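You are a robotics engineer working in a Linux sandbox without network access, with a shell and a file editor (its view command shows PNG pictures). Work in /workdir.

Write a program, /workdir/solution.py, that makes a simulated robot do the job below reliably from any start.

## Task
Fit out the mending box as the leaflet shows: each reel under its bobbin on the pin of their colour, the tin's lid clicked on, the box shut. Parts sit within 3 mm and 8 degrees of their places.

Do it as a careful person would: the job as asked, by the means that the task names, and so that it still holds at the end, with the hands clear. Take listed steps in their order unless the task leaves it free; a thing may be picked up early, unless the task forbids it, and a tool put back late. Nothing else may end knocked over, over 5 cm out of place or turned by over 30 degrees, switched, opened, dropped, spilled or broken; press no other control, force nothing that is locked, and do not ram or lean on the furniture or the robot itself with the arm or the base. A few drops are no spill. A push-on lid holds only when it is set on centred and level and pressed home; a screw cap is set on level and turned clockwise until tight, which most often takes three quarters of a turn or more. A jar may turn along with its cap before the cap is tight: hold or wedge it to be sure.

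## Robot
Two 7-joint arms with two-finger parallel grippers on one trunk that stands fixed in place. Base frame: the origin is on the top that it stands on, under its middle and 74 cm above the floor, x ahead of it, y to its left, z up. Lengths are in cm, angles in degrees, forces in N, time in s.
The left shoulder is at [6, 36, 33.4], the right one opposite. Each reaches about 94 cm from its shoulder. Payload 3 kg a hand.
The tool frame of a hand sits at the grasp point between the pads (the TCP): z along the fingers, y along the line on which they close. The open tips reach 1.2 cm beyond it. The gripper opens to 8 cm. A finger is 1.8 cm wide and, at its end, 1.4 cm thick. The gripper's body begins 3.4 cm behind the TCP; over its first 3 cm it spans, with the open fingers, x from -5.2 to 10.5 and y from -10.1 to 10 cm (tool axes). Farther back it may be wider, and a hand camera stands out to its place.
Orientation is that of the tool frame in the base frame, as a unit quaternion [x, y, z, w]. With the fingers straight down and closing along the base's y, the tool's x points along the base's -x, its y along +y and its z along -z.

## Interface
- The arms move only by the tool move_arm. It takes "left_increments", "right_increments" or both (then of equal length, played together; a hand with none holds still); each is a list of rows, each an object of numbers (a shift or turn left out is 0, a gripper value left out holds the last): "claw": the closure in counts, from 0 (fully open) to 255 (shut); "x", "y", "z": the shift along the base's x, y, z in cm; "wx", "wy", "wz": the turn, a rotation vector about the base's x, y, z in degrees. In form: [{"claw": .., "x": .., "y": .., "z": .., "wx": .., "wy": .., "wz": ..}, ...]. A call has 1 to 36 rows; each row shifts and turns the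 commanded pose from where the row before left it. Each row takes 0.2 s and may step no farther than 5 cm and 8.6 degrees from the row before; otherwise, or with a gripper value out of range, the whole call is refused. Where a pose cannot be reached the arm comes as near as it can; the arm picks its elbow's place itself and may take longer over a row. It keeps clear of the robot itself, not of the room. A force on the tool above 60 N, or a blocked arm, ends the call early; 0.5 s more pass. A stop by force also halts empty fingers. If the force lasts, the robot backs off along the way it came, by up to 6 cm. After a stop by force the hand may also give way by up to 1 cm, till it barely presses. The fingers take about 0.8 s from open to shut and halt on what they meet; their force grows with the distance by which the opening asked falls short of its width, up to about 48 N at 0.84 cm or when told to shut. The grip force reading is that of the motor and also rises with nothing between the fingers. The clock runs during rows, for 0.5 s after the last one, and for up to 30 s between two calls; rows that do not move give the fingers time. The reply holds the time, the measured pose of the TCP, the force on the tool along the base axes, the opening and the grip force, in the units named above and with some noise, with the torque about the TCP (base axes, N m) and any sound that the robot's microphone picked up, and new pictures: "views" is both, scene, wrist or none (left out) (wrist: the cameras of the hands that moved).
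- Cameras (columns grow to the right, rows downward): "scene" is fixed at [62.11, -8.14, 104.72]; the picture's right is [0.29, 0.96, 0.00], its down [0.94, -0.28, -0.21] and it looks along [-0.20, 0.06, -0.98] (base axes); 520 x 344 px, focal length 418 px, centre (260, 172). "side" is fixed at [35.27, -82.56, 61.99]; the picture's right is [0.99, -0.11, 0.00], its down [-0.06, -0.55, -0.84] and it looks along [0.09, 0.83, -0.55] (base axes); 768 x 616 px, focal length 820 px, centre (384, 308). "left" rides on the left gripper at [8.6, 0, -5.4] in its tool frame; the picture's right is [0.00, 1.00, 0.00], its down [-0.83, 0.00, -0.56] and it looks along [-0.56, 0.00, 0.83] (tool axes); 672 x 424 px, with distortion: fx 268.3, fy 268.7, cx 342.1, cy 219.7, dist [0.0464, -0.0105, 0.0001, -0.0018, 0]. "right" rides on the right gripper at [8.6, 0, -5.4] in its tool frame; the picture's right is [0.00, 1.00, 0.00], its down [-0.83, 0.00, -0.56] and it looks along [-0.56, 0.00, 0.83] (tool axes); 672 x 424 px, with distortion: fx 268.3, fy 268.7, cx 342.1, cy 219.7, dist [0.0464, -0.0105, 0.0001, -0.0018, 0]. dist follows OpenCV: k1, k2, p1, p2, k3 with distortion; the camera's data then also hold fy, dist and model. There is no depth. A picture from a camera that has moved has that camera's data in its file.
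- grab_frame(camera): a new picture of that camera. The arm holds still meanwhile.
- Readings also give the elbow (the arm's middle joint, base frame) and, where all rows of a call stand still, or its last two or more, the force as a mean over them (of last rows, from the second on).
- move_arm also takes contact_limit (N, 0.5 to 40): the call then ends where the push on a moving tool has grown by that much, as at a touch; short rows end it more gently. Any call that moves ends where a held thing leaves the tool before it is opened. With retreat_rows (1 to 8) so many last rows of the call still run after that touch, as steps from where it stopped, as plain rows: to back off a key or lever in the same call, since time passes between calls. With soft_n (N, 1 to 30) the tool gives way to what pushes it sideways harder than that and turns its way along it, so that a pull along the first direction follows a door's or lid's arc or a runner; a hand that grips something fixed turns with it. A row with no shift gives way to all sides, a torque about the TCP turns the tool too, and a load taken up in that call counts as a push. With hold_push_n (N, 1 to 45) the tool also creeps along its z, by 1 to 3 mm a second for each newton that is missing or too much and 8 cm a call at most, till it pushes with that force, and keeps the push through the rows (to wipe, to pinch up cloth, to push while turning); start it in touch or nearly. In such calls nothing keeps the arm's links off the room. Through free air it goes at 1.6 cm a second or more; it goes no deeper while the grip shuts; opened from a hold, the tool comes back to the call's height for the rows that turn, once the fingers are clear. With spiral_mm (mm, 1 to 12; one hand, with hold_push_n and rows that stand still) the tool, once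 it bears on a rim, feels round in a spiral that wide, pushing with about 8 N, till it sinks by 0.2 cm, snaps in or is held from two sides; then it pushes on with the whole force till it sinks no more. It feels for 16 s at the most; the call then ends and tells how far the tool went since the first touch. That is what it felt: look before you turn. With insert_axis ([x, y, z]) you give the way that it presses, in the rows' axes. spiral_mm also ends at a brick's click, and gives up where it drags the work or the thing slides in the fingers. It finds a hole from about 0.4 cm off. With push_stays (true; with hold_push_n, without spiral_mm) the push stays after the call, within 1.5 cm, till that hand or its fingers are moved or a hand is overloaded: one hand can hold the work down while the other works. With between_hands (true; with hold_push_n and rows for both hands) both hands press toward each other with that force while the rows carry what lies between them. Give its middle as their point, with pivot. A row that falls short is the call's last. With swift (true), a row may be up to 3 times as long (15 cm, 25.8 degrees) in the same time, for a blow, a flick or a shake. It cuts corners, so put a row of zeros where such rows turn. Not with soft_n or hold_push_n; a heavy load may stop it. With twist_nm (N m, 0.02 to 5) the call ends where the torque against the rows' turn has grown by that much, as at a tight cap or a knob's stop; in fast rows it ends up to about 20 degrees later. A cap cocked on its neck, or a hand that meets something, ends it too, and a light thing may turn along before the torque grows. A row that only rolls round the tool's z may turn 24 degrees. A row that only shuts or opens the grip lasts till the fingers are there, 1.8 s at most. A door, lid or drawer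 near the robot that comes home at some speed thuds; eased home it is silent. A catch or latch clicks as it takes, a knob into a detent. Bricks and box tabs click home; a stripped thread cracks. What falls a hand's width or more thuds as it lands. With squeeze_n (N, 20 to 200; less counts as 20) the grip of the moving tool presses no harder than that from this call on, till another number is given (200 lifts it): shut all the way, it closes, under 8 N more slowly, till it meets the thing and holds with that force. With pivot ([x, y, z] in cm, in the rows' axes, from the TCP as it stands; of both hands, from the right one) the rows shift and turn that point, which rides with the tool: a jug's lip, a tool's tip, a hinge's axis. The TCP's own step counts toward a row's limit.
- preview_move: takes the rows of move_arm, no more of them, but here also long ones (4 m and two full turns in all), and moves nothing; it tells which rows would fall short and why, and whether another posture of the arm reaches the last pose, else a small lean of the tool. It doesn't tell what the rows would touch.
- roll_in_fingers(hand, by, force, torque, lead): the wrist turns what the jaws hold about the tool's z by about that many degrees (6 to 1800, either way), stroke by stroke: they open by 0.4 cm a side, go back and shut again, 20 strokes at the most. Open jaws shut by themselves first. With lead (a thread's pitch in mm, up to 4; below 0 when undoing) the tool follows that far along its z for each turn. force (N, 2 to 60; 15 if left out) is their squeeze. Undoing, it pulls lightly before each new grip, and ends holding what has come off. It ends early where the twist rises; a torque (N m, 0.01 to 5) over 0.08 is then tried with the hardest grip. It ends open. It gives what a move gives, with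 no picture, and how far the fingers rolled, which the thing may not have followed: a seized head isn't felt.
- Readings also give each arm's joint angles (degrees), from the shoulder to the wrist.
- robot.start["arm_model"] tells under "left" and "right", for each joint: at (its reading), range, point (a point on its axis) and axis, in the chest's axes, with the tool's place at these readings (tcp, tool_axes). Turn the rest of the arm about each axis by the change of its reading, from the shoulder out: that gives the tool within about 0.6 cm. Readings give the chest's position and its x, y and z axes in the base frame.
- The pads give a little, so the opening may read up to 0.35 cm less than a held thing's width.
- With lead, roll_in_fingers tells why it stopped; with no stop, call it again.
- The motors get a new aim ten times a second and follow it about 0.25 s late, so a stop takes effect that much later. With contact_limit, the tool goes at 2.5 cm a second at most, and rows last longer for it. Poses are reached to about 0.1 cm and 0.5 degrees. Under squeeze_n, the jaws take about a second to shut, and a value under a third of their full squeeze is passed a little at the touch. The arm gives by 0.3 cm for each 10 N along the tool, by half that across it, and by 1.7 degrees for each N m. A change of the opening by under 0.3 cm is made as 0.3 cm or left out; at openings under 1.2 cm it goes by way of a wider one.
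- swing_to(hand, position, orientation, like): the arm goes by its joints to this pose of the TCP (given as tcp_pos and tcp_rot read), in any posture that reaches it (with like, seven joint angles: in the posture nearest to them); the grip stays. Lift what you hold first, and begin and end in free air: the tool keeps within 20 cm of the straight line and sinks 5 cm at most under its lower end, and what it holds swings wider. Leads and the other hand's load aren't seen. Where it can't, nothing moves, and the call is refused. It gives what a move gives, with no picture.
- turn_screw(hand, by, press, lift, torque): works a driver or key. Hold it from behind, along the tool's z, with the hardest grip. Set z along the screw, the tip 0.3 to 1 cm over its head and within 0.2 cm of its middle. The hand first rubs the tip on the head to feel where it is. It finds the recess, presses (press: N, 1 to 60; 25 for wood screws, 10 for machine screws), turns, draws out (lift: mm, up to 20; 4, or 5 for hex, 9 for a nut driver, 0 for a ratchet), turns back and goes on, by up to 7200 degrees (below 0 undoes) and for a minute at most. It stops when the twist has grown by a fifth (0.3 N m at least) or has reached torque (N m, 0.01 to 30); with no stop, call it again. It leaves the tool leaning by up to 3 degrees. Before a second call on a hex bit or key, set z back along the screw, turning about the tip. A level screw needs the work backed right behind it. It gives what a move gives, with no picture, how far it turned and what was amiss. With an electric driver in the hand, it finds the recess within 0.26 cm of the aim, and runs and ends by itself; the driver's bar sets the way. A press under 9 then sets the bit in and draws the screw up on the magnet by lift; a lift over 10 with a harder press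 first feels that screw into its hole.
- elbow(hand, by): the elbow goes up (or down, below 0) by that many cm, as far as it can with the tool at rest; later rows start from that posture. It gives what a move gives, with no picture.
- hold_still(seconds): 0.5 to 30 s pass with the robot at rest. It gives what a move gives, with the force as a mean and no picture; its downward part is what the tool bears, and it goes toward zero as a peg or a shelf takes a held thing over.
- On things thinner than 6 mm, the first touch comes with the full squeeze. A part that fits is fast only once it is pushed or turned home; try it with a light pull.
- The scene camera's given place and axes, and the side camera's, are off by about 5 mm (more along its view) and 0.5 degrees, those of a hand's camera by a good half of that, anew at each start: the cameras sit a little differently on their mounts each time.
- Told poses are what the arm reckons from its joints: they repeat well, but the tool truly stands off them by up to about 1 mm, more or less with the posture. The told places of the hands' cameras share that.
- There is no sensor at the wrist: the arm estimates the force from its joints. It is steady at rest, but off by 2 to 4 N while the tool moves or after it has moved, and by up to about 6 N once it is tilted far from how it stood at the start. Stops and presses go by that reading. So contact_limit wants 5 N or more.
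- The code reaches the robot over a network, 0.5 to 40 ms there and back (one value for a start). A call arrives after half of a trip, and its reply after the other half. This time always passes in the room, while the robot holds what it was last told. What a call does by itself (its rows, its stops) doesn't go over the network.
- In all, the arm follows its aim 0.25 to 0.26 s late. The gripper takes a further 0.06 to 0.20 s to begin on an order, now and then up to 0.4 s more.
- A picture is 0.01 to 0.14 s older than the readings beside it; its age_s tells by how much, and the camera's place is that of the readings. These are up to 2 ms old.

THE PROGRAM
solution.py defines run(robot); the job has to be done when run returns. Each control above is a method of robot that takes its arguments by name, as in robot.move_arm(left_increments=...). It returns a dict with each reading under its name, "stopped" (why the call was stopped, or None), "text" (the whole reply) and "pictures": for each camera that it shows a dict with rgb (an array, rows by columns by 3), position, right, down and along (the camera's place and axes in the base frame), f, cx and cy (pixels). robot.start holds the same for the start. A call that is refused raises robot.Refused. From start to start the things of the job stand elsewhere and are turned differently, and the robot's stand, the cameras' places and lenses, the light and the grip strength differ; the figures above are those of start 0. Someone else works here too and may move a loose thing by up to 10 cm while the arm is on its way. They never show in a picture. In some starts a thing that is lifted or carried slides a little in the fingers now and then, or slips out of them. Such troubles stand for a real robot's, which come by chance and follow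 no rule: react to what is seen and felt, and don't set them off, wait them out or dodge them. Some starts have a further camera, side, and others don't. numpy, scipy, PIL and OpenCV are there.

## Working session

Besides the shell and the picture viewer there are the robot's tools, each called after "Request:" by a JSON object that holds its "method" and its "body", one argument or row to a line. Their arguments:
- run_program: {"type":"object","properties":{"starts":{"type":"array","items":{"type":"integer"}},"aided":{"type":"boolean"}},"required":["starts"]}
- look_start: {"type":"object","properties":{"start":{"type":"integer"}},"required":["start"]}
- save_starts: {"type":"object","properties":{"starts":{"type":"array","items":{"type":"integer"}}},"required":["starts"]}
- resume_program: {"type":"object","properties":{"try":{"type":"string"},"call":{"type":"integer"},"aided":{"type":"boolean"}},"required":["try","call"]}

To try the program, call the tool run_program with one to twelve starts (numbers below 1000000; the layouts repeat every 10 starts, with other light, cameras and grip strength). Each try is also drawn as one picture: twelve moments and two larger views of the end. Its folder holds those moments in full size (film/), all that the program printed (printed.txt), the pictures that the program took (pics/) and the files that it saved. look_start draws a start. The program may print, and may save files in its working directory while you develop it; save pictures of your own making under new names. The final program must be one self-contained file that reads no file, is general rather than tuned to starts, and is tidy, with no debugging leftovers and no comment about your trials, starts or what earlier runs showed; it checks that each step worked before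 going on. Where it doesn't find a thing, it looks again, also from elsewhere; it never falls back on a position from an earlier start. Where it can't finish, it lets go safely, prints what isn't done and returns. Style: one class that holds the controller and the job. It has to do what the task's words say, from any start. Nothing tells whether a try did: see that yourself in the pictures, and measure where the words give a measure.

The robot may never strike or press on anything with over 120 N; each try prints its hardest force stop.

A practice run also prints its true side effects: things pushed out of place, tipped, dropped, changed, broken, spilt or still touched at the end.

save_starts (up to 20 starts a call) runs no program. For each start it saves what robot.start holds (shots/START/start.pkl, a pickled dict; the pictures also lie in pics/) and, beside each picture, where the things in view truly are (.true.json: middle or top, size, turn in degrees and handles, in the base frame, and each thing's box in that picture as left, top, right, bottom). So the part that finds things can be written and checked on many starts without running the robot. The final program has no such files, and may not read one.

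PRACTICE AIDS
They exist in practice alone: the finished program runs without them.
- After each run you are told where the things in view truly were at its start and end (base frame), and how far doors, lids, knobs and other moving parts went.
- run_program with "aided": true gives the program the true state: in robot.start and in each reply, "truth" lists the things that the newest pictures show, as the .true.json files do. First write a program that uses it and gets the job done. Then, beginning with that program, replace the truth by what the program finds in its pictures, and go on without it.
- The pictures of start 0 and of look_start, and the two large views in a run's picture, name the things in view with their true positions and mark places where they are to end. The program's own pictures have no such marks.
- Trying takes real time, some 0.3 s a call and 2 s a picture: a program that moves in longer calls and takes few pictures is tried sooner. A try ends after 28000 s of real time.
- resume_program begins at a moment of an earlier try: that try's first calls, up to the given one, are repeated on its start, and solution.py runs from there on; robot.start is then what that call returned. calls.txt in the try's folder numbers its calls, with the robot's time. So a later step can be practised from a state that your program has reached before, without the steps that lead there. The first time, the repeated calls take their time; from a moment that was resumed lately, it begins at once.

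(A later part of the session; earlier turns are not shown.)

```bash
cd /workdir && cat src/c_vision.py
```

```text
# ------------------------------------------------------------------ vision

def camera_pose(picture):
    left, _, right = np.linalg.svd(np.array([picture[k] for k in ("right", "down", "along")], float).T)
    pose = frame(*picture["position"])
    pose[:3, :3] = left @ right
    return pose


def make_view(picture, pose, blocks=()):
    """A picture with its camera, its colour names, its edge directions and what stands before it."""
    image = np.asarray(picture["rgb"], np.float32)
    smooth = cv2.GaussianBlur(image, (0, 0), 0.7)
    hue, saturation, value = cv2.split(cv2.cvtColor(smooth / 255, cv2.COLOR_RGB2HSV))
    names = np.zeros(hue.shape, np.int32)
    ground = cv2.medianBlur(np.uint8(255 * value.clip(0, 1)), 101) / 255
    for name, (h0, h1, s0, s1, darkest) in COLOURS.items():
        lit = abs(value - ground) > 0.04 + 0.2 * ground if darkest is None else value >= darkest
        names += BIT[name] * (((hue - h0) % 360 <= h1 - h0) & (saturation >= s0) & (saturation <= s1) & lit)
    gx, gy = cv2.Scharr(smooth, -1, 1, 0) / 32, cv2.Scharr(smooth, -1, 0, 1) / 32
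    xx, xy, yy = (gx * gx).sum(2), (gx * gy).sum(2), (gy * gy).sum(2)
    grain = max(9.0, 6 * float(np.percentile(xx + yy, 30)))
    level = cv2.dilate(xx + yy, np.ones((3, 3), np.uint8)) + grain
    return Record(image=image, names=names, lines={0: np.dstack([xx - yy, 2 * xy]) / level[..., None]},
                  grain=np.sqrt(grain), pose=pose, blocks=list(blocks),
                  focal=np.array([picture["f"], picture.get("fy", picture["f"])], float),
                  centre=np.array([picture["cx"], picture["cy"]], float),
                  dist=np.array(picture.get("dist", np.zeros(5)), float))


def project(view, points, pose=None):
    pose = view.pose if pose is None else pose
    local = (points - pose[:3, 3]) @ pose[:3, :3]
    depth = np.maximum(local[..., 2], 0.05)
    x, y = np.clip(local[..., 0] / depth, -3, 3), np.clip(local[..., 1] / depth, -3, 3)
    k1, k2, p1, p2, k3 = view.dist
    r2 = np.minimum(x * x + y * y, 4)
    gain = 1 + r2 * (k1 + r2 * (k2 + r2 * k3))
    bent = [x * gain + 2 * p1 * x * y + p2 * (r2 + 2 * x * x), y * gain + p1 * (r2 + 2 * y * y) + 2 * p2 * x * y]
    return np.stack(bent, -1) * view.focal + view.centre


def on_level(view, pixels, z):
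    """Where the pixels' rays meet the level z."""
    lens = np.array([[view.focal[0], 0, view.centre[0]], [0, view.focal[1], view.centre[1]], [0, 0, 1]])
    flat = cv2.undistortPoints(np.array(pixels, float).reshape(-1, 1, 2), lens, view.dist)[:, 0]
    rays = np.c_[flat, np.ones(len(flat))] @ view.pose[:3, :3].T
    return view.pose[:3, 3] + rays * (z - view.pose[2, 3]) / np.minimum(rays[:, 2:], -1e-3)


def in_picture(view, pixels, rim=4):
    rows, columns = view.names.shape
    return np.all((pixels > rim) & (pixels < [columns - 1 - rim, rows - 1 - rim]), axis=-1)


def pixel_values(image, pixels):
    whole = np.rint(pixels).astype(int)
    return image[whole[..., 1].clip(0, image.shape[0] - 1), whole[..., 0].clip(0, image.shape[1] - 1)]


def in_sight(view, shape, pose, points, blocks):
    """Which of a shape's own points are in the picture with nothing before them."""
    eye, world = view.pose[:3, 3], carry(pose, points)
    return (in_picture(view, project(view, world))
            & ~hidden(points, carry(inverse(pose), eye), shape.blocks, -0.09)
            & ~hidden(world, eye, view.blocks, -0.1) & ~hidden(world, eye, blocks, 0.03))


def outline(view, shape, pose, blocks=()):
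    """The edge rows of a shape that the view shows."""
    rows = shape.edges
    sight = unit(carry(inverse(pose), view.pose[:3, 3]) - rows[:, :3])
    one, other = (sight * rows[:, 6:9]).sum(1) > 0, (sight * rows[:, 9:12]).sum(1) > 0
    rows = rows[np.where(rows[:, 12] > 0, one | other, one ^ other) & (abs((sight * rows[:, 3:6]).sum(1)) < 0.97)]
    return rows[in_sight(view, shape, pose, rows[:, :3], blocks)]


def carry_all(poses, points):
    return points @ poses[:, :3, :3].transpose(0, 2, 1) + poses[:, None, :3, 3]


def edge_pixels(view, rows, poses):
    """The pixels of edge rows under each of the poses, and the edges' directions there."""
    pixels = project(view, carry_all(poses, rows[:, :3]))
    return pixels, unit(project(view, carry_all(poses, rows[:, :3] + 0.01 * rows[:, 3:6])) - pixels)


def edge_scores(view, rows, poses, blur=0):
    """For each pose, from -1 to 1, how well the rows lie on the picture's edges; all directions count alike."""
    if len(rows) == 0:
        return np.zeros(len(poses))
    if blur not in view.lines:
        view.lines[blur] = cv2.GaussianBlur(view.lines[0], (0, 0), blur)
    pixels, way = edge_pixels(view, rows, poses)
    lines = pixel_values(view.lines[blur], pixels)
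    agree = lines[..., 0] * (way[..., 1] ** 2 - way[..., 0] ** 2) - lines[..., 1] * 2 * way[..., 0] * way[..., 1]
    parallel = (abs(rows[:, 3:6] @ rows[:, 3:6].T) > 0.9).sum(1)
    return np.average(agree * in_picture(view, pixels, 1), axis=1, weights=1 / (parallel + 10))


def colour_scores(view, patches, poses):
    """For each pose, the share of the patches facing the camera that show their colour."""
    points = carry_all(poses, patches[:, :3])
    normals = patches[:, 3:6] @ poses[:, :3, :3].transpose(0, 2, 1)
    pixels = project(view, points)
    facing = np.clip((unit(view.pose[:3, 3] - points) * normals).sum(2) - 0.05, 0, 0.4)
    weight = facing * in_picture(view, pixels, 0)
    right = pixel_values(view.names, pixels) & patches[:, 6].astype(int) > 0
    return (weight * right).sum(1) / np.maximum(weight.sum(1), 0.6 * facing.sum(1) + 1e-6)


def trace(view, rows, pose, reach):
    """For each edge row the picture's edge within `reach` pixels: model points, pixels and normals."""
    if len(rows) == 0:
        return Record(points=np.zeros((0, 3)), pixels=np.zeros((0, 2)), normals=np.zeros((0, 2)))
    pixels, way = (part[0] for part in edge_pixels(view, rows, pose[None]))
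    normals = way[:, ::-1] * [-1, 1]
    steps = span(reach + 1, 0.25)
    profile = 0
    for aside in (-1, 0, 1):
        at = np.float32((pixels + aside * way)[:, None] + steps[:, None] * normals[:, None])
        profile += cv2.remap(view.image, at[..., 0], at[..., 1], cv2.INTER_CUBIC, borderMode=cv2.BORDER_REPLICATE) / 3
    slope, steps = np.linalg.norm(profile[:, 6:] - profile[:, :-6], axis=2), steps[4:-4]
    before, here, after = slope[:, :-2], slope[:, 1:-1], slope[:, 2:]
    merit = np.sqrt(here) * np.exp(-(steps / reach) ** 2) * (here >= before) * (here > after) * (here > 2 * view.grain)
    best = np.arange(len(rows)), merit.argmax(1)
    offset = steps[best[1]] + 0.125 * (before - after)[best] / np.minimum((before - 2 * here + after)[best], -1e-6)
    found = merit[best] > 0
    return Record(points=rows[found, :3], pixels=(pixels + offset[:, None] * normals)[found], normals=normals[found])


def misses(view, traced, pose, camera=None):
    return ((project(view, carry(pose, traced.points), camera) - traced.pixels) * traced.normals).sum(1)


def fit(views, shape, pose, slack, blocks=(), axes=np.eye(3), reaches=(3, 2, 1.5)):
    """Draw a shape's outline onto the pictures' edges.

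    `slack` tells how far the pose is expected to shift along, and turn about, the given axes.
    """
    basis = np.kron(np.eye(2), axes) * slack
    basis = basis[:, np.asarray(slack) > 0]
    change = np.zeros(basis.shape[1])

    def posed(values):
        return nudged(pose, basis @ values, shape.middle)

    def errors(values, traces):
        trial = posed(values)
        return np.concatenate([misses(view, traced, trial) for view, traced in zip(views, traces)])

    for reach in reaches:
        now = posed(change)
        traces = [trace(view, outline(view, shape, now, blocks), now, reach) for view in views]
        for _ in range(3):
            error = errors(change, traces)
            slopes = np.array([errors(change + d, traces) - error for d in 1e-3 * np.eye(len(change))]) / 1e-3
            weighted = slopes / (1 + (4 * error / reach) ** 2)
            change = change - np.linalg.solve(weighted @ slopes.T + np.eye(len(change)), weighted @ error + change)
    return posed(change)


def judge(views, shape, pose, blocks=()):
    """A sighting: the pose, and from 0 to 1 how well its edges and colours agree with the pictures."""
    marks, weights, seen = [], [], 0
    for view in views:
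        rows = outline(view, shape, pose, blocks)
        patches = shape.patches[in_sight(view, shape, pose, shape.patches[:, :3], blocks)]
        marks.append([edge_scores(view, rows, pose[None])[0], colour_scores(view, patches, pose[None])[0]])
        weights.append((len(rows) / np.linalg.norm(view.pose[:3, 3] - pose[:3, 3])) ** 2 + 1e-9)
        seen += len(rows)
    edges, colours = np.average(marks, axis=0, weights=weights) * [min(1, seen / 20), 1]
    return Record(pose=pose, edges=edges, colours=colours, score=max(edges, 0) * colours, seen=seen)


def best_step(view, shape, pose, steps, blur, blocks=(), pivot=None):
    """Of the poses that these shifts and turns lead to, the one that fits the edges best."""
    rows = outline(view, shape, pose, blocks)
    rows = rows[::1 + len(rows) // 150]
    centre = carry(pose, shape.middle) if pivot is None else pivot
    changes = np.tile(np.eye(4), (len(steps), 1, 1))
    changes[:, :3, :3] = Rotation.from_rotvec(steps[:, 3:], degrees=True).as_matrix()
    changes[:, :3, 3] = centre + steps[:, :3] - changes[:, :3, :3] @ centre
    poses = changes @ pose
    return poses[edge_scores(view, rows, poses, blur).argmax()]


def home_in(view, shape, pose, blocks=(), height=0.1):
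    """Refine the rough pose of a thing at rest whose height is known to within `height`."""
    middle = carry(pose, shape.middle)
    sight = middle - view.pose[:3, 3]
    pixel = np.linalg.norm(sight) / view.focal[0]
    turns = bool(shape.symmetry) or abs(pose[2, 2]) < 0.99
    degree = np.degrees(1 / shape.half.max())
    for reach, step, blur in ((max(0.6, 3 * pixel), 2 * pixel, 2), (2 * pixel, 0.7 * pixel, 0.7)):
        yaws = span(reach * degree, step * degree) if turns else [0]
        steps = grid(span(reach, step), span(reach, step), [0], [0], [0], yaws)
        pose = best_step(view, shape, pose, steps, blur, blocks)
        if height > 0.15:
            steps = np.outer(span(height, 0.1), np.r_[sight / sight[2], 0, 0, 0])
            pose = best_step(view, shape, pose, steps, blur, blocks)
    return judge([view], shape, fit([view], shape, pose, (1, 1, height / 3, 0, 0, 10 * turns), blocks), blocks)


def search(view, shape, rests, near, radius, blocks=(), height=0.1, count=4):
    """Sightings of a shape within `radius` of `near`, best first.

    `rests` are the poses, on the vertical through the origin, in which it may lie.
    """
    pixels = np.argwhere(view.names[::2, ::2] & shape.key)[:, ::-1] * 2
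    if len(pixels) == 0:
        return []
    poses, scores, seeds = [], [], {}
    for rest in rests:
        anchor = carry(rest, shape.anchor)
        level = round(anchor[2], 1)
        if level not in seeds:
            seeds[level] = seed_places(on_level(view, pixels, level)[:, :2], near[:2], radius + np.hypot(*anchor[:2]),
                                       0 if shape.symmetry else shape.half[0])
        trials = np.tile(rest, (len(seeds[level]), 1, 1))
        trials[:, :2, 3] += seeds[level] - anchor[:2]
        if len(trials):
            trials = trials[colour_scores(view, shape.patches[::5], trials) > 0.4]
        if len(trials):
            poses.append(trials)
            scores.append(colour_scores(view, shape.patches, trials) - 0.6 * spill_scores(view, shape, trials))
    if not poses:
        return []
    poses, scores = np.vstack(poses), np.concatenate(scores)
    middles = carry_all(poses, shape.middle[None])[:, 0]
    sightings = []
    while len(sightings) < count and scores.max() > 0.2:
        best = scores.argmax()
        sightings.append(home_in(view, shape, poses[best], blocks, height))
        alike = poses[:, :3, 2] @ poses[best, :3, 2] > 0.8
        scores[alike & (np.linalg.norm(middles - middles[best], axis=1) < 1.0)] = 0
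    return sorted(sightings, key=lambda sighting: -sighting.score)


def identify(views, shape, rests, near, radius, blocks):
    """The sightings from each view, checked against all the views and clear of the blocks, best first."""
    sightings = []
    for view in views:
        for sighting in search(view, shape, rests, near, radius, blocks, count=6):
            if sighting.score > 0.2:
                pose = fit(views, shape, sighting.pose, (1, 1, 0.03, 0, 0, 5 * bool(shape.symmetry)), blocks)
                gaps = distance_to(carry(pose, shape.edges[:, :3]), blocks)
                if gaps.min() > -0.25 and np.median(gaps) > 0.15:
                    sightings.append(judge(views, shape, pose, blocks))
    return sorted(sightings, key=lambda sighting: -sighting.score)


def seed_places(points, near, radius, grow, step=0.35):
    """The nodes of a grid within `radius` of `near` that lie within `grow` of any of the points."""
    half = int((radius + grow) / step) + 1
    cells = np.rint((points - near) / step).astype(int)
    cells = cells[np.abs(cells).max(1) <= half] + half
    marks = np.zeros((2 * half + 1,) * 2, np.uint8)
    marks[cells[:, 0], cells[:, 1]] = 1
    marks = cv2.dilate(marks, cv2.getStructuringElement(cv2.MORPH_ELLIPSE, (2 * int(grow / step) + 3,) * 2))
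    offsets = (np.argwhere(marks) - half) * step
    return near + offsets[np.linalg.norm(offsets, axis=1) <= radius]


def spill_scores(view, shape, poses):
    """For each pose, the share of a ring just outside the silhouette that has the shape's key colour."""
    pixels = project(view, carry_all(poses, shape.edges[::1 + len(shape.edges) // 60, :3]))
    ways = radials(12)[:, :2]
    rim = np.take_along_axis(pixels, (pixels @ ways.T).argmax(1)[..., None], axis=1)
    scale = view.focal[0] / np.linalg.norm(poses[:, :3, 3] - view.pose[:3, 3], axis=1)
    return (pixel_values(view.names, rim + 0.55 * scale[:, None, None] * ways) & shape.key > 0).mean(1)
```

```bash
cd /workdir && sed -n 1,420p src/d_job.py
```

```text
# --------------------------------------------------------------------- job

SURE = 0.3
ATTEMPTS = 3
MAT_MIDDLE, MAT_HALF = np.array([0.6, -5.9]), np.array([38.6, 16.1])
LEVEL = (1, 1, 0.1, 0, 0, 5)


class MendingBox:
    """Drives the left arm through the leaflet's steps; the right arm keeps out of the way."""

    def __init__(self, robot):
        self.robot = robot
        self.reply = robot.start
        self.hand = self.aim = self.read_pose("left")
        self.told_mount = inverse(self.hand) @ camera_pose(robot.start["pictures"]["left"])
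        self.mount = self.told_mount
        self.shoulders = {side: np.array(robot.start["arm_model"][side]["point"][0]) for side in ("left", "right")}
        self.things = kit()
        self.box = self.mat = None
        self.room = []
        self.held = self.in_hand = None
        self.clicked = False

    # ---- the arm

    def read_pose(self, side):
        pose = frame(*self.reply[f"{side}_tcp_pos"])
        pose[:3, :3] = Rotation.from_quat(self.reply[f"{side}_tcp_rot"]).as_matrix()
        return pose @ FINGERS_DOWN

    @property
    def width(self):
        return self.reply["left_gripper_width"]

    def bearing(self, pose):
        """The hand's yaw at this place with its last joint in the middle of its range."""
        way = pose[:2, 3] - self.shoulders["left"][:2]
        return np.degrees(np.arctan2(way[1], way[0])) + np.mean(self.robot.start["arm_model"]["left"]["range"][6])

    def wrist_turn(self, pose):
        return wrap(yaw_of(pose) - self.bearing(pose))

    def path(self, start, end, step):
        """Poses along a straight line, eased at both ends, turning the way that the wrist allows."""
        ends = []
        for pose in (start, end):
            yaw = self.bearing(pose) + self.wrist_turn(pose)
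            ends.append(np.r_[pose[:3, 3], yaw, rotation_vector(frame(yaw=-yaw) @ pose)])
        change = ends[1] - ends[0]
        rows = max(np.linalg.norm(change[:3]) / step, (abs(change[3]) + np.linalg.norm(change[4:])) / 8.4)
        pace = np.ones(max(1, int(np.ceil(rows))))
        if step > 1 and rows > 0.5:
            pace = np.r_[0.5, pace[1:], 0.5]
        states = ends[0] + np.outer(np.cumsum(pace) / pace.sum(), change)
        return [frame(*state[:4], lean=state[4:]) for state in states]

    @staticmethod
    def rows_along(poses):
        steps = [np.r_[b[:3, 3] - a[:3, 3], rotation_vector(b @ inverse(a))] for a, b in zip(poses, poses[1:])]
        return [dict(zip(("x", "y", "z", "wx", "wy", "wz"), map(float, step))) for step in steps]

    def play(self, rows, **options):
        """Run rows on the left arm; tells whether they ran to their end without a touch."""
        for first in range(0, len(rows), 36):
            self.reply = self.robot.move_arm(left_increments=rows[first:first + 36], **options)
            self.hand = self.read_pose("left")
            self.clicked |= any(sound in str(self.reply.get("heard")) for sound in ("snap", "click"))
            note(self, options)  #DBG
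            stopped = self.reply["stopped"] or ""
            if stopped:
                self.aim = self.hand
            if self.held and ("left the tool" in stopped or self.width < 0.4 * self.held.width):
                self.held.pose = frame(*self.hand[:2, 3], self.mat[2, 3])
                self.held.lost, self.held = True, None
                raise RuntimeError("it slipped out of the fingers")
            if stopped and "contact_limit" not in options:
                raise RuntimeError(f"the arm was stopped: {stopped}")
            if stopped:
                return False
        return True

    @staticmethod
    def claw(width):
        return int(round(255 * (1 - np.clip(width / 8, 0, 1))))

    def follow(self, poses, width=None, **options):
        rows = self.rows_along([self.aim] + poses)
        if width is not None:
            rows[0]["claw"] = self.claw(width)
        self.aim = poses[-1]
        return self.play(rows, **options)

    def move(self, pose, step=3.5, **options):
        return self.follow(self.path(self.aim, pose, step), **options)

    def settle(self, pose, within, size):
        """Take out what the arm falls short of a nearby pose in free air, for a thing of this half size."""
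        for _ in range(3):
            turn = np.radians(np.linalg.norm(rotation_vector(pose @ inverse(self.hand))))
            log("    settle", (inverse(pose) @ self.hand)[:3, 3], rotation_vector(inverse(pose) @ self.hand))  #DBG
            if max(np.linalg.norm((pose - self.hand)[:3, 3] * [1, 1, 0.5]), turn * size) < within:
                break
            self.aim = self.hand
            self.move(pose, 1.0)
        self.aim = self.hand

    def open_to(self, width):
        self.play([{"claw": self.claw(width)}, {"z": 0.0}])

    def grip(self, force):
        self.play([{"claw": 255}, {"z": 0.0}, {"z": 0.0}], squeeze_n=force)

    def carried_points(self):
        points = [PALM_POINTS, finger_points(self.width)]
        if self.held:
            points.append(carry(self.in_hand, self.held.shape.edges[:, :3]))
        return np.vstack(points)

    def cruising_height(self, pose):
        """The height at which a hand turned like this, and its load, clear everything on the mat."""
        top = max(self.box[2, 3] + PIN_TOP, *[block.pose[2, 3] + abs(block.pose[2, :3]) @ block.half
                                               for block in self.blocks(but=self.held)])
        return top + 0.8 - (self.carried_points() @ pose[2, :3]).min()

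    def above(self, pose):
        return raised(pose, max(0, self.cruising_height(pose) - pose[2, 3]))

    def travel(self, *stops, width=None):
        """Rise, and pass over the things to above the last stop, giving the leaflet a wide berth."""
        corner = self.above(self.aim)
        poses = self.path(self.aim, corner, 1.5) if corner[2, 3] > self.aim[2, 3] + 0.1 else []
        points = self.carried_points()[::3]
        for stop in stops:
            stop = self.above(stop)
            for pose in self.path(corner, stop, 3.0)[:-1]:
                depth = 0.5 - distance_to(carry(pose, points), self.room[:1]).min()
                poses.append(frame(*(-1.15 * max(depth, 0) * self.mat[:3, 1])) @ pose)
            poses.append(stop)
            corner = stop
        poses = [p for a, b in zip([self.aim] + poses, poses)
                 for p in (self.path(a, b, 3) if np.linalg.norm(b[:3, 3] - a[:3, 3]) > 4.5 else [b])]
        self.follow(poses + poses[-1:], width)

    # ---- looking

    def look(self):
        """A picture from the hand's camera, which also gives the hand's pose more finely."""
        self.reply = {**self.reply, **self.robot.grab_frame(camera="left")}
        picture = self.reply["pictures"]["left"]
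        self.hand = camera_pose(picture) @ inverse(self.told_mount)
        view = make_view(picture, self.hand @ self.mount, blocks_at(self.hand, finger_blocks(self.width)))
        view.hand = self.hand
        keep(self, view)  #DBG
        return view

    def pose_of(self, thing):
        if thing is self.held:
            return self.hand @ self.in_hand
        return self.box @ thing.home if thing.done else thing.pose

    def blocks(self, but=None, box=True):
        """The space taken by all that has been found."""
        blocks = blocks_at(self.box, BOX.blocks) if box else []
        for thing in self.things:
            if thing is not but and not thing.lost:
                blocks += blocks_at(self.pose_of(thing), thing.shape.blocks)
        return blocks

    def find_box(self, view, near, radius, height, enough=0.25):
        rests = [frame(z=near[2], yaw=yaw) for yaw in range(0, 360, 4)]
        sightings = search(view, BOX, rests, near, radius, self.blocks(box=False), height, count=2)
        log("box", sightings[:1])  #DBG
        if sightings and sightings[0].score > enough:
            self.box = sightings[0].pose
            return True
        return False

    def track_box(self, view):
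        """Bring the box's pose up to date; tells whether the view shows the box."""
        blocks = self.blocks(box=False)
        sighting = judge([view], BOX, fit([view], BOX, self.box, LEVEL, blocks), blocks)
        if sighting.edges < 0.45:
            sighting = max(sighting, home_in(view, BOX, self.box, blocks), key=lambda s: s.edges)
        log("  track box", sighting.seen, [sighting], self.box)  #DBG
        if sighting.edges > 0.35:
            self.box = sighting.pose
            return True
        return self.find_box(view, self.box[:3, 3], 14, 0.1)

    def look_for_box(self):
        for turn in (-45, 45, -120):
            if self.track_box(self.look_down(self.box, 20, turn)):
                return
        raise RuntimeError("the box was not found")

    def look_down(self, place, height, turn):
        """A view from so high above a place on the mat, with the wrist turned so far from its middle."""
        self.travel(frame(*place[:2, 3], self.mat[2, 3] + height, self.bearing(place) + turn), width=8)
        return self.look()

    def park_right_arm(self):
        start = self.read_pose("right")
        end = self.shoulders["right"] + [39, -12, 34]
        count = int(np.linalg.norm(end - start[:3, 3]) / 3) + 5
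        poses = [frame(*(start[:3, 3] + t * (end - start[:3, 3])), yaw=-30 * t) for t in np.linspace(0, 1, count)]
        self.robot.move_arm(right_increments=self.rows_along(poses))

    def get_bearings(self):
        self.park_right_arm()
        picture = self.robot.grab_frame(camera="scene")["pictures"]["scene"]
        if not self.find_box(make_view(picture, camera_pose(picture)), np.array([45.0, 0, 1]), 55, 0.1, 0.1):
            raise RuntimeError("the box was not found")
        self.lay_out_room()
        self.calibrate()
        self.lay_out_room()

    def lay_out_room(self):
        """The mat's frame, and what the hand has to keep clear of: the leaflet and the robot's feet."""
        self.mat = self.box @ frame(z=BOX_FOOT)
        leaflet = blocks_at(self.mat @ frame(-3, 12, lean=(-29, 0, 0)), [brick(0, 10, -5, 33, 32, 10)])
        self.room = leaflet + [drum(0, 0, 0, 60, 9), drum(*self.shoulders["right"][:2], 0, 45, 10)]

    def inside_mat(self, points):
        """How far the points lie inside the mat's wooden border."""
        return (MAT_HALF - abs(carry(inverse(self.mat), points)[..., :2] - MAT_MIDDLE)).min(-1)

    def calibrate(self):
        """Find how the camera sits on the hand from views of the box from all round, and of the fingers."""
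        views, traces, pads = [], [], []
        for turn, height in ((50, 20.5), (120, 13.5), (35, 11.5), (-50, 13.5), (-130, 11.5)):
            view = self.look_down(self.box @ frame(0, -1), height, turn)
            if not self.find_box(view, self.box[:3, 3], 14, 0.5 if views else 1.2):
                continue
            pose = fit([view], BOX, self.box, (1, 1, 1, 1, 1, 1))
            rough = fit([Record(**{**vars(view), "blocks": []})], Record(edges=PAD_LINES, blocks=[], middle=np.zeros(3)),
                        self.find_pads(view), (1, 1, 1, 0, 0, 0))
            views.append(view)
            traces.append(trace(view, outline(view, BOX, pose), pose, 1.5))
            pads.append(trace(view, PAD_LINES, rough, 1.5))

        def errors(values):
            mount = nudged(self.told_mount, values[:6])
            box = nudged(self.box, np.r_[values[6:9], 0, 0, values[9]])
            wobbles = values[10:].reshape(-1, 6)
            parts = []
            for view, traced, pad, wobble in zip(views, traces, pads, wobbles):
                parts += [misses(view, traced, box, nudged(view.hand, wobble) @ mount),
                          misses(view, pad, np.eye(4), mount)]
            parts = np.concatenate(parts)
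            return np.r_[parts / (1 + (parts / 0.3) ** 2) ** 0.25, (wobbles * [30, 30, 30, 12, 12, 12]).ravel(), values[:6]]

        values = least_squares(errors, np.zeros(10 + 6 * len(views))).x
        self.mount = nudged(self.told_mount, values[:6])
        self.box = nudged(self.box, np.r_[values[6:9], 0, 0, values[9]])
        log("mount", values[:6].round(3).tolist(), "wobble", abs(values[10:].reshape(-1, 6)).max(0).round(3).tolist(), self.box[:3, 3], yaw_of(self.box), [len(p.points) for p in pads])  #DBG

    def find_pads(self, view):
        poses = np.array([view.hand @ frame(*shift) for shift in grid(*[span(0.6, 0.06)] * 3)])
        return poses[edge_scores(view, PAD_LINES, poses, 1).argmax()]

    def rests(self, thing, yaws=range(0, 180, 5)):
        """The ways in which a thing may stand on the mat."""
        return [frame(z=self.mat[2, 3], yaw=yaw_of(self.mat) + yaw) for yaw in (yaws if thing.shape.symmetry else [0])]

    def spot(self, views, thing, near, radius, rests, enough=0.27):
        """Search the views for a thing; tells whether it was found."""
        blocks = self.blocks(but=thing) + blocks_at(self.box, [brick(0, 0, -2, 0, 12.8, 8.3)])
        sightings = identify(views, thing.shape, rests, near[:3, 3], radius, blocks)
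        if thing.shape.key == BIT["ply"]:
            sightings = [sighting for sighting in sightings if self.inside_mat(sighting.pose[:3, 3]) > 1.2]
        log("  spot " + thing.name, sightings[:1], self.mat if sightings else "", [round(float(s.score), 2) for s in sightings if np.abs(s.pose - sightings[0].pose).max() > 1.5][:2])  #DBG
        if sightings and sightings[0].score > enough:
            thing.pose, thing.lost = sightings[0].pose, False
            return True
        return False

    def survey(self):
        """Look along the whole mat for every thing that is missing, the large ones first."""
        views = []
        for x in (31, 14, -4, -20):
            self.travel(self.mat @ frame(x, -6, 16, 195), width=8)
            views.append(self.look())
        middle = self.mat @ frame(*MAT_MIDDLE)
        for thing in sorted(self.things, key=lambda t: -t.shape.half.max()):
            if thing.lost and not self.spot(views, thing, middle, 48, self.rests(thing, (0, 90))):
                self.spot(views, thing, middle, 48, self.rests(thing))

    def look_for(self, thing):
        """Search for a missing thing round its last place, then everywhere."""
        if thing.pose is not None:
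            views = [self.look_down(thing.pose, 15, turn) for turn in (-60, 60)]
            self.spot(views, thing, thing.pose, 16, self.rests(thing))
        if thing.lost:
            self.survey()
        if thing.lost:
            raise RuntimeError("it was not found")

    def locate(self, view, thing):
        """Bring the pose of a thing that should be in view up to date."""
        sighting = home_in(view, thing.shape, thing.pose, self.blocks(but=thing))
        log("  locate", [sighting], thing.pose)  #DBG
        if sighting.score > SURE:
            thing.pose = sighting.pose
        elif not self.spot([view], thing, thing.pose, 12, self.rests(thing), 0.45):
            thing.lost = True
            raise RuntimeError("it is no longer where it was")

    # ---- taking and setting down

    def merit(self, pose, width, blocks):
        """How good a pose of the hand is: room round the fingers and the palm, and play in the wrist."""
        near = [b for b in blocks if distance_to(pose[:3, 3], [b]) < 14]
        fingers = distance_to(carry(pose, finger_points(width)[20:]), near).min()
        palm = distance_to(carry(pose, PALM_POINTS), near).min()
        room = distance_to(carry(pose, PALM_POINTS), self.room).min()
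        turn = abs(self.wrist_turn(pose))
        return 4 * min(fingers, 0.8) + 2 * min(palm, 0.3) + min(room, 1) - 0.002 * turn - 0.2 * max(turn - 140, 0)

    def plan_grasp(self, thing, width):
        blocks = self.blocks(but=thing)
        if thing.shape.symmetry:
            options = [thing.pose @ frame(yaw=flip) @ frame(*thing.grip, thing.across) for flip in (0, 180)]
        else:
            options = [frame(*carry(thing.pose, thing.grip), yaw) for yaw in range(0, 360, 10)]
        return max(options, key=lambda pose: self.merit(pose, width, blocks))

    def pick(self, thing):
        width = thing.width + 1.4
        for _ in range(3):
            grasp, before = self.plan_grasp(thing, width), thing.pose
            self.travel(grasp, width=width)
            high = self.look()
            self.locate(high, thing)
            if np.abs(thing.pose - before).max() < 0.6:
                break
        else:
            thing.lost = True
            raise RuntimeError("its place is not clear")
        grasp, before = thing.pose @ inverse(before) @ grasp, thing.pose
        self.aim = self.hand
        if not self.lower(grasp):
            thing.lost = True
            raise RuntimeError("the fingers met something on their way down")
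        low, blocks = self.look(), self.blocks(but=thing)
        slack = (0.3, 0.3, 0.05, 0, 0, 5 * bool(thing.shape.symmetry))
        sighting = judge([low], thing.shape, fit([high, low], thing.shape, before, slack, blocks), blocks)
        log("  low", [sighting], before)  #DBG
        if sighting.edges < 0.25:
            raise RuntimeError("it is not between the fingers")
        thing.pose = sighting.pose
        self.settle(thing.pose @ inverse(before) @ grasp, 0.12, thing.shape.half.max())
        self.in_hand = inverse(self.hand) @ thing.pose
        self.in_hand[1, 3] = 0
        self.grip(48 if thing.shape.symmetry else 25)
        log("  gripped", self.width, self.reply["left_grasp_force"], self.in_hand[:3, 3])  #DBG
        if not 0.5 * thing.width < self.width < thing.width + 0.4:
            self.open_to(width)
            raise RuntimeError("the grip missed it")
        self.held = thing
        self.see_in_hand(self.look(), standing=True)
        self.move(raised(self.aim, 1.2), 0.6)

    def lower(self, pose):
        """Shift to over a pose and feel the way down to it; tells whether that way was free."""
        over = raised(pose, self.aim[2, 3] - pose[2, 3])
        return self.follow(self.path(self.aim, over, 1) + self.path(over, pose, 0.5), contact_limit=10)

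    def see_in_hand(self, view, standing=False):
        """Bring the held thing's pose in the fingers up to date. While it still stands, its height is known."""
        shape, axes, blocks = self.held.shape, view.hand[:3, :3], self.blocks(but=self.held)
        pose, turns = view.hand @ self.in_hand, bool(shape.symmetry)
        if standing:
            slides, slack = grid(span(0.3, 0.03), [0], [0], [0], [0], [0]), (0.1, 0.1, 0.02, 0.3, 0.3, 2 * turns)
        else:
            slides, slack = grid(span(0.8, 0.1), [0], span(0.8, 0.1), [0], span(12, 2), [0]), (0.2, 0.05, 0.2, 0.3, 3, turns)
        steps = np.hstack([slides[:, :3] @ axes.T, slides[:, 3:] @ axes.T])
        moved = best_step(view, shape, pose, steps, 0.8, blocks, view.hand[:3, 3])
        moved = judge([view], shape, fit([view], shape, moved, slack, blocks, axes), blocks)
        slack = (0.01, 0.01, 0.005, 0.03, 0.03 + 0.2 * turns, 0.2 * turns)
        steady = judge([view], shape, fit([view], shape, pose, slack, blocks, axes, (2, 1.5)), blocks)
        pixels = edge_pixels(view, shape.edges, np.array([moved.pose, steady.pose]))[0]
        shift = np.median(np.linalg.norm(pixels[0] - pixels[1], axis=1))
        slid = standing or (shift > 1.5 and moved.edges > 1.25 * max(steady.edges, 0.2))
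        log("  in hand", [steady], view.hand, "| SLID" if slid and not standing else "|", [moved], view.hand)  #DBG
        self.in_hand = inverse(view.hand) @ (moved if slid else steady).pose

    def goal(self, home, yaw):
        """The hand's pose, turned as near to this yaw as it may be, with which the held thing is at `home`."""
        spin = yaw - yaw_of(home @ inverse(self.in_hand))
        if self.held.shape.symmetry:
            spin = 180 * round(spin / 180)
        return home @ frame(yaw=spin) @ inverse(self.in_hand)

    def bring(self, home, aside=(0, 0, 0)):
        """Carry the held thing to above `home`, with the hand turned to where it has most room; gives that yaw."""
        blocks, width = self.blocks(but=self.held), self.held.width + 0.4
        goal = max((self.goal(home, yaw) for yaw in range(0, 360, 5)), key=lambda g: self.merit(g, width, blocks))
        log("  place yaw", wrap(yaw_of(goal) - yaw_of(self.box)), self.wrist_turn(goal), self.merit(goal, width, blocks))  #DBG
        stops = [self.above(goal) @ frame(*aside)]
        if self.held.shape is BOX_LID:
            stops[:0] = [frame(*carry(self.mat, (0, -8, 0)), yaw_of(pose)) for pose in (self.aim, goal)]
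        self.travel(*stops)
        return yaw_of(goal)

    def insert(self, thing):
        """Carry the held thing to its home in the box and seat it there."""
        aside = (1.0, 0, 3) if thing.shape is BOX_LID else (0, 0, 0)
        yaw = self.bring(self.box @ thing.home, aside)
        for offset in ((0, 0), (0, 0), (0.15, 0), (-0.15, 0)):
            view, before = self.look(), self.box
            self.see_in_hand(view)
            if not self.track_box(view):
                raise RuntimeError("the box is no longer where it was")
            if np.abs((self.box - before) @ thing.home).max() > 0.8:
                yaw = self.bring(self.box @ thing.home, aside)
                continue
            goal = self.goal(self.box @ thing.home, yaw) @ frame(*offset)
            self.aim, self.clicked = self.hand, False
            if self.lower(raised(goal, thing.entry + 0.35)):
```

```bash
cd /workdir && sed -n 420,530p src/d_job.py; cat dev/debug_tail.py; cat dev/build.py; cat dev/ed.py; cat dev/lib.py; cat dev/lg.sh; ls dev runs
```

```text
            if self.lower(raised(goal, thing.entry + 0.35)):
                self.see_in_hand(self.look())
                goal = self.goal(self.box @ thing.home, yaw) @ frame(*offset)
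                self.settle(raised(goal, thing.entry + 0.3), 0.06, thing.shape.half.max())
                self.move(raised(goal, -0.3), 0.25, contact_limit=8)
                log("  inserted", (inverse(goal) @ self.hand)[:3, 3], self.reply["left_ft_force"], self.width)  #DBG
                if 0.1 < self.hand[2, 3] - goal[2, 3] < thing.snug and thing.shape is not TIN_LID:
                    self.move(raised(goal, -1.0), 0.2, contact_limit=22)
                    log("  pushed", (inverse(goal) @ self.hand)[:3, 3], self.reply["left_ft_force"], self.width)  #DBG
                self.see_in_hand(self.look())
                proud = (inverse(self.box @ thing.home) @ self.pose_of(thing))[2, 3]
                if proud < (thing.snug if thing.shape is TIN_LID else 0.22):
                    return
            self.move(self.above(self.aim), 1.0)
            self.move(self.above(goal) @ frame(*aside), 1.0)
        raise RuntimeError("it did not go into its place")

    def release(self):
        """Let go of the held thing where it stands, and rise clear of it."""
        thing = self.held
        thing.pose, self.held = self.pose_of(thing), None
        self.open_to(self.width + 0.5)
        self.move(self.above(self.aim), 1.0)

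    def put_back(self):
        """Set the held thing down where it was taken from."""
        place = self.held.pose
        yaw = self.bring(place)
        self.see_in_hand(self.look())
        goal = self.goal(place, yaw)
        self.aim = self.hand
        if self.lower(raised(goal, 1.2)):
            self.settle(raised(goal, 1.2), 0.06, self.held.shape.half.max())
            self.move(raised(goal, -0.3), 0.25, contact_limit=8)
        self.release()

    def click_on(self, thing):
        """Press on the middle of a lid with the shut fingers, harder and harder, till it clicks."""
        top = frame(*carry(thing.pose, (0, 0, thing.shape.height + FINGER_TIP)), yaw_of(self.aim))
        self.grip(25)
        self.lower(raised(top, 0.6))
        self.settle(raised(top, 0.6), 0.08, 1)
        for force, step in ((22, 0.2), (36, 0.2), (40, 0.35)):
            if not self.clicked:
                self.move(raised(self.aim, -1 - force / 20), step, contact_limit=force)
                log("  press", (inverse(top) @ self.hand)[:3, 3], self.reply["left_ft_force"])  #DBG
        self.move(self.above(self.aim), 1.0)
        if not self.clicked:
            raise RuntimeError("it did not click")

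    def is_home(self, views, thing):
        home, blocks = self.box @ thing.home, self.blocks(but=thing)
        slack = (0.3, 0.3, 0.1, 2, 2, 2 * bool(thing.shape.symmetry))
        sighting = judge(views, thing.shape, fit(views, thing.shape, home, slack, blocks), blocks)
        log("  result", sighting.seen, [sighting], home)  #DBG
        off = inverse(home) @ sighting.pose
        return sighting.edges > 0.2 and np.linalg.norm(off[:3, 3]) < 0.3 and tilt_of(off) < 8

    def fit_in(self, thing):
        """One go at a thing: fetch it, seat it, let go and check it."""
        if thing.lost:
            self.look_for(thing)
        self.pick(thing)
        self.insert(thing)
        self.release()
        if thing.shape is TIN_LID and not self.clicked:
            self.click_on(thing)
        view = self.look()
        if thing.shape is not BOX_LID:
            self.track_box(view)
        thing.done = self.is_home([view], thing)
        if not thing.done:
            raise RuntimeError("it does not sit in its place")

    def recover(self):
        """After a mishap, empty the hand and make sure of the box."""
        if self.held:
            self.put_back()
        self.look_for_box()

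    def work_on(self, thing):
        for attempt in range(ATTEMPTS):
            log("==", thing.name, self.reply["clock"])  #DBG
            try:
                if attempt:
                    self.recover()
                return self.fit_in(thing)
            except RuntimeError as trouble:
                print(f"{thing.name}: {trouble}")
                log("TROUBLE", trouble)  #DBG
        raise RuntimeError(f"the {thing.name} could not be fitted")

    def run(self):
        try:
            self.get_bearings()
            self.survey()
            for thing in self.things:
                self.work_on(thing)
        except RuntimeError as trouble:
            print(f"Stopped, as {trouble}. Not done: " + ", ".join(t.name for t in self.things if not t.done))
        if self.held:
            self.put_back()
        self.travel(raised(self.above(self.aim), 10))


def run(robot):
    MendingBox(robot).run()


import pickle, time
_LOG = open("log.txt", "w")
_KEPT = []
_T0 = time.time()
np.set_printoptions(precision=2, suppress=True, linewidth=200)
_PLAIN = set()


def log(*parts):
    out, parts = [], list(parts)
    while parts:
        p = parts.pop(0)
        if isinstance(p, list) and p and isinstance(p[0], Record):
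            ref = parts.pop(0) if parts and getattr(parts[0], "shape", None) == (4, 4) else np.eye(4)
            for s in p:
                d = inverse(ref) @ s.pose
                out.append(f"e{s.edges:.2f} c{s.colours:.2f} {d[:3, 3]} yaw {yaw_of(d):.1f} axis {np.degrees(np.arcsin(d[:2, 2].clip(-1, 1))).round(1)}{' DOWN' * bool(d[2, 2] < -.5)}")
        else:
            out.append(f"{p:.2f}" if isinstance(p, float) else str(p))
    print(f"[v{len(_KEPT) - 1}]", *out, file=_LOG, flush=True)


def note(job, options):
    extra = {k: v for k, v in job.reply.items() if k not in job.robot.start and "allow a turn" not in k and "mean force" not in k and k != "truth"}
    if extra:
        log("  NOTE", job.reply["clock"], {k: str(v)[:40] for k, v in extra.items()}, job.reply["left_ft_force"])
    elif not options and np.linalg.norm(job.aim[:3, 3] - job.hand[:3, 3]) > 0.5:
        log("  SHORT", job.reply["clock"], job.aim[:3, 3] - job.hand[:3, 3], job.reply["left_joint angles"])


def keep(job, view):
    _KEPT.append(dict(hand=view.hand, pose=view.pose, width=job.width, box=job.box, mat=job.mat,
                      mount=job.mount, told_mount=job.told_mount, joints=job.reply["left_joint angles"],
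                      clock=job.reply["clock"], held=job.held and job.held.name, wall=time.time() - _T0,
                      in_hand=None if job.in_hand is None else job.in_hand.copy(),
                      poses={t.name: t.pose for t in job.things}, lost=[t.name for t in job.things if t.lost], aim=job.aim, done=[t.name for t in job.things if t.done]))
    pickle.dump(_KEPT, open("kept.pkl", "wb"))
import os,sys
src=''.join(open('/workdir/src/'+f).read() for f in sorted(os.listdir('/workdir/src')) if f.endswith('.py'))
if 'final' in sys.argv: src=''.join(l for l in src.splitlines(True) if '#DBG' not in l)
else:
    src+=open('/workdir/dev/debug_tail.py').read()
    for extra in sys.argv[1:]: src+=open(extra).read()
compile(src,'solution.py','exec');open('/workdir/solution.py','w').write(src)
class Ed:
    def __init__(s,p): s.p='/workdir/src/'+p;s.t=open(s.p).read()
    def rep(s,a,b,n=1):
        assert s.t.count(a)>=1 and (n==0 or s.t.count(a)==n),(a,s.t.count(a));s.t=s.t.replace(a,b);return s
    def sub(s,a,b,new):
        i=s.t.index(a);j=s.t.index(b,i+1) if b else len(s.t);s.t=s.t[:i]+new+s.t[j:];return s
    def save(s): open(s.p,'w').write(s.t)
import json,time,glob,pickle,sys
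exec(''.join(open('/workdir/src/'+f).read() for f in sorted(__import__('os').listdir('/workdir/src')) if f.endswith('.py')))
np.set_printoptions(precision=2,suppress=True,linewidth=170)
def pic(p):
    c=json.load(open(p+'.json'));c['rgb']=cv2.imread(p+'.png')[...,::-1].copy();return c
def draw(view,items,sc=2):
    im=cv2.resize(view.image[...,::-1].clip(0,255).astype(np.uint8),None,fx=sc,fy=sc,interpolation=cv2.INTER_CUBIC)
    for it in items:
        sh,pose=it[:2];rows=outline(view,sh,pose,it[2] if len(it)>2 else ())
        for u,v in (project(view,carry(pose,rows[:,:3]))+.5)*sc-.5: cv2.circle(im,(int(u*16),int(v*16)),14,(255,0,255),-1,cv2.LINE_AA,4)
    return im
def true_box(s):
    L=[t for f in glob.glob(f'/workdir/shots/{s%10}/pics/*.true.json') for t in json.load(open(f))['things'] if t['name']=='long divider'][0]
    return frame(*L['centre'][:2],L['foot_top_z'][0]+.52,L['yaw'])@frame(0,13)

def load_run(d):
    K=pickle.load(open(d+'/kept.pkl','rb'))
    fs=sorted(glob.glob(d+'/pics/*_left.png'))
    fs=fs[len(fs)-len(K):]
    for k,f in zip(K,fs): k['file']=f[:-4]
    return K
def kview(k):
    v=make_view(pic(k['file']),k['pose'],blocks_at(k['hand'],finger_blocks(k['width'])));v.hand=k['hand'];return v
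def crop(view,shape,pose,blocks=(),half=70,size=420,over=True):
    u,v=project(view,carry(pose,shape.middle)).astype(int);sc=size//(2*half)
    im=draw(view,[(shape,pose,blocks)] if over else [],sc)
    im=cv2.copyMakeBorder(im,size,size,size,size,cv2.BORDER_CONSTANT)
    u=int(np.clip(u,0,671));v=int(np.clip(v,0,423))
    return im[size+v*sc-size//2:size+v*sc+size//2,size+u*sc-size//2:size+u*sc+size//2].copy()
def sheet(ims,cols,out):
    while len(ims)%cols: ims.append(np.zeros_like(ims[0]))
    cv2.imwrite(out,np.vstack([np.hstack(ims[i:i+cols]) for i in range(0,len(ims),cols)]))
#!/bin/bash
# lg.sh rundir from to : log lines of views from..to, shortened
awk -v a=$2 -v b=$3 '{v=substr($1,3)+0; if(v>=a&&v<=b)print}' $1/log.txt | grep -vE "${4:-settle}" | sed -e 's/ axis//g' -e "s/ (left hand)': 'the force on the tool changed by as much'//" -e 's/  */ /g' -e 's/| e0.*//' | cut -c1-170
dev:
a.png
b.png
box0.pkl
boxfit.py
build.py
cols.py
crop.py
debug_tail.py
ed.py
geo.py
lg.sh
lib.py
meas.py
mont.py
parts.py
prof.py
refine.py
t1.py
t2.py
t3.py
t4.py
t5.py
t6.py
truths.py

runs:
002_start0
003_start0
004_start0
005_start1
005_start2
005_start3
006_start10
006_start11
006_start12
006_start13
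006_start14
006_start15
006_start4
006_start5
006_start6
006_start7
006_start8
006_start9
```

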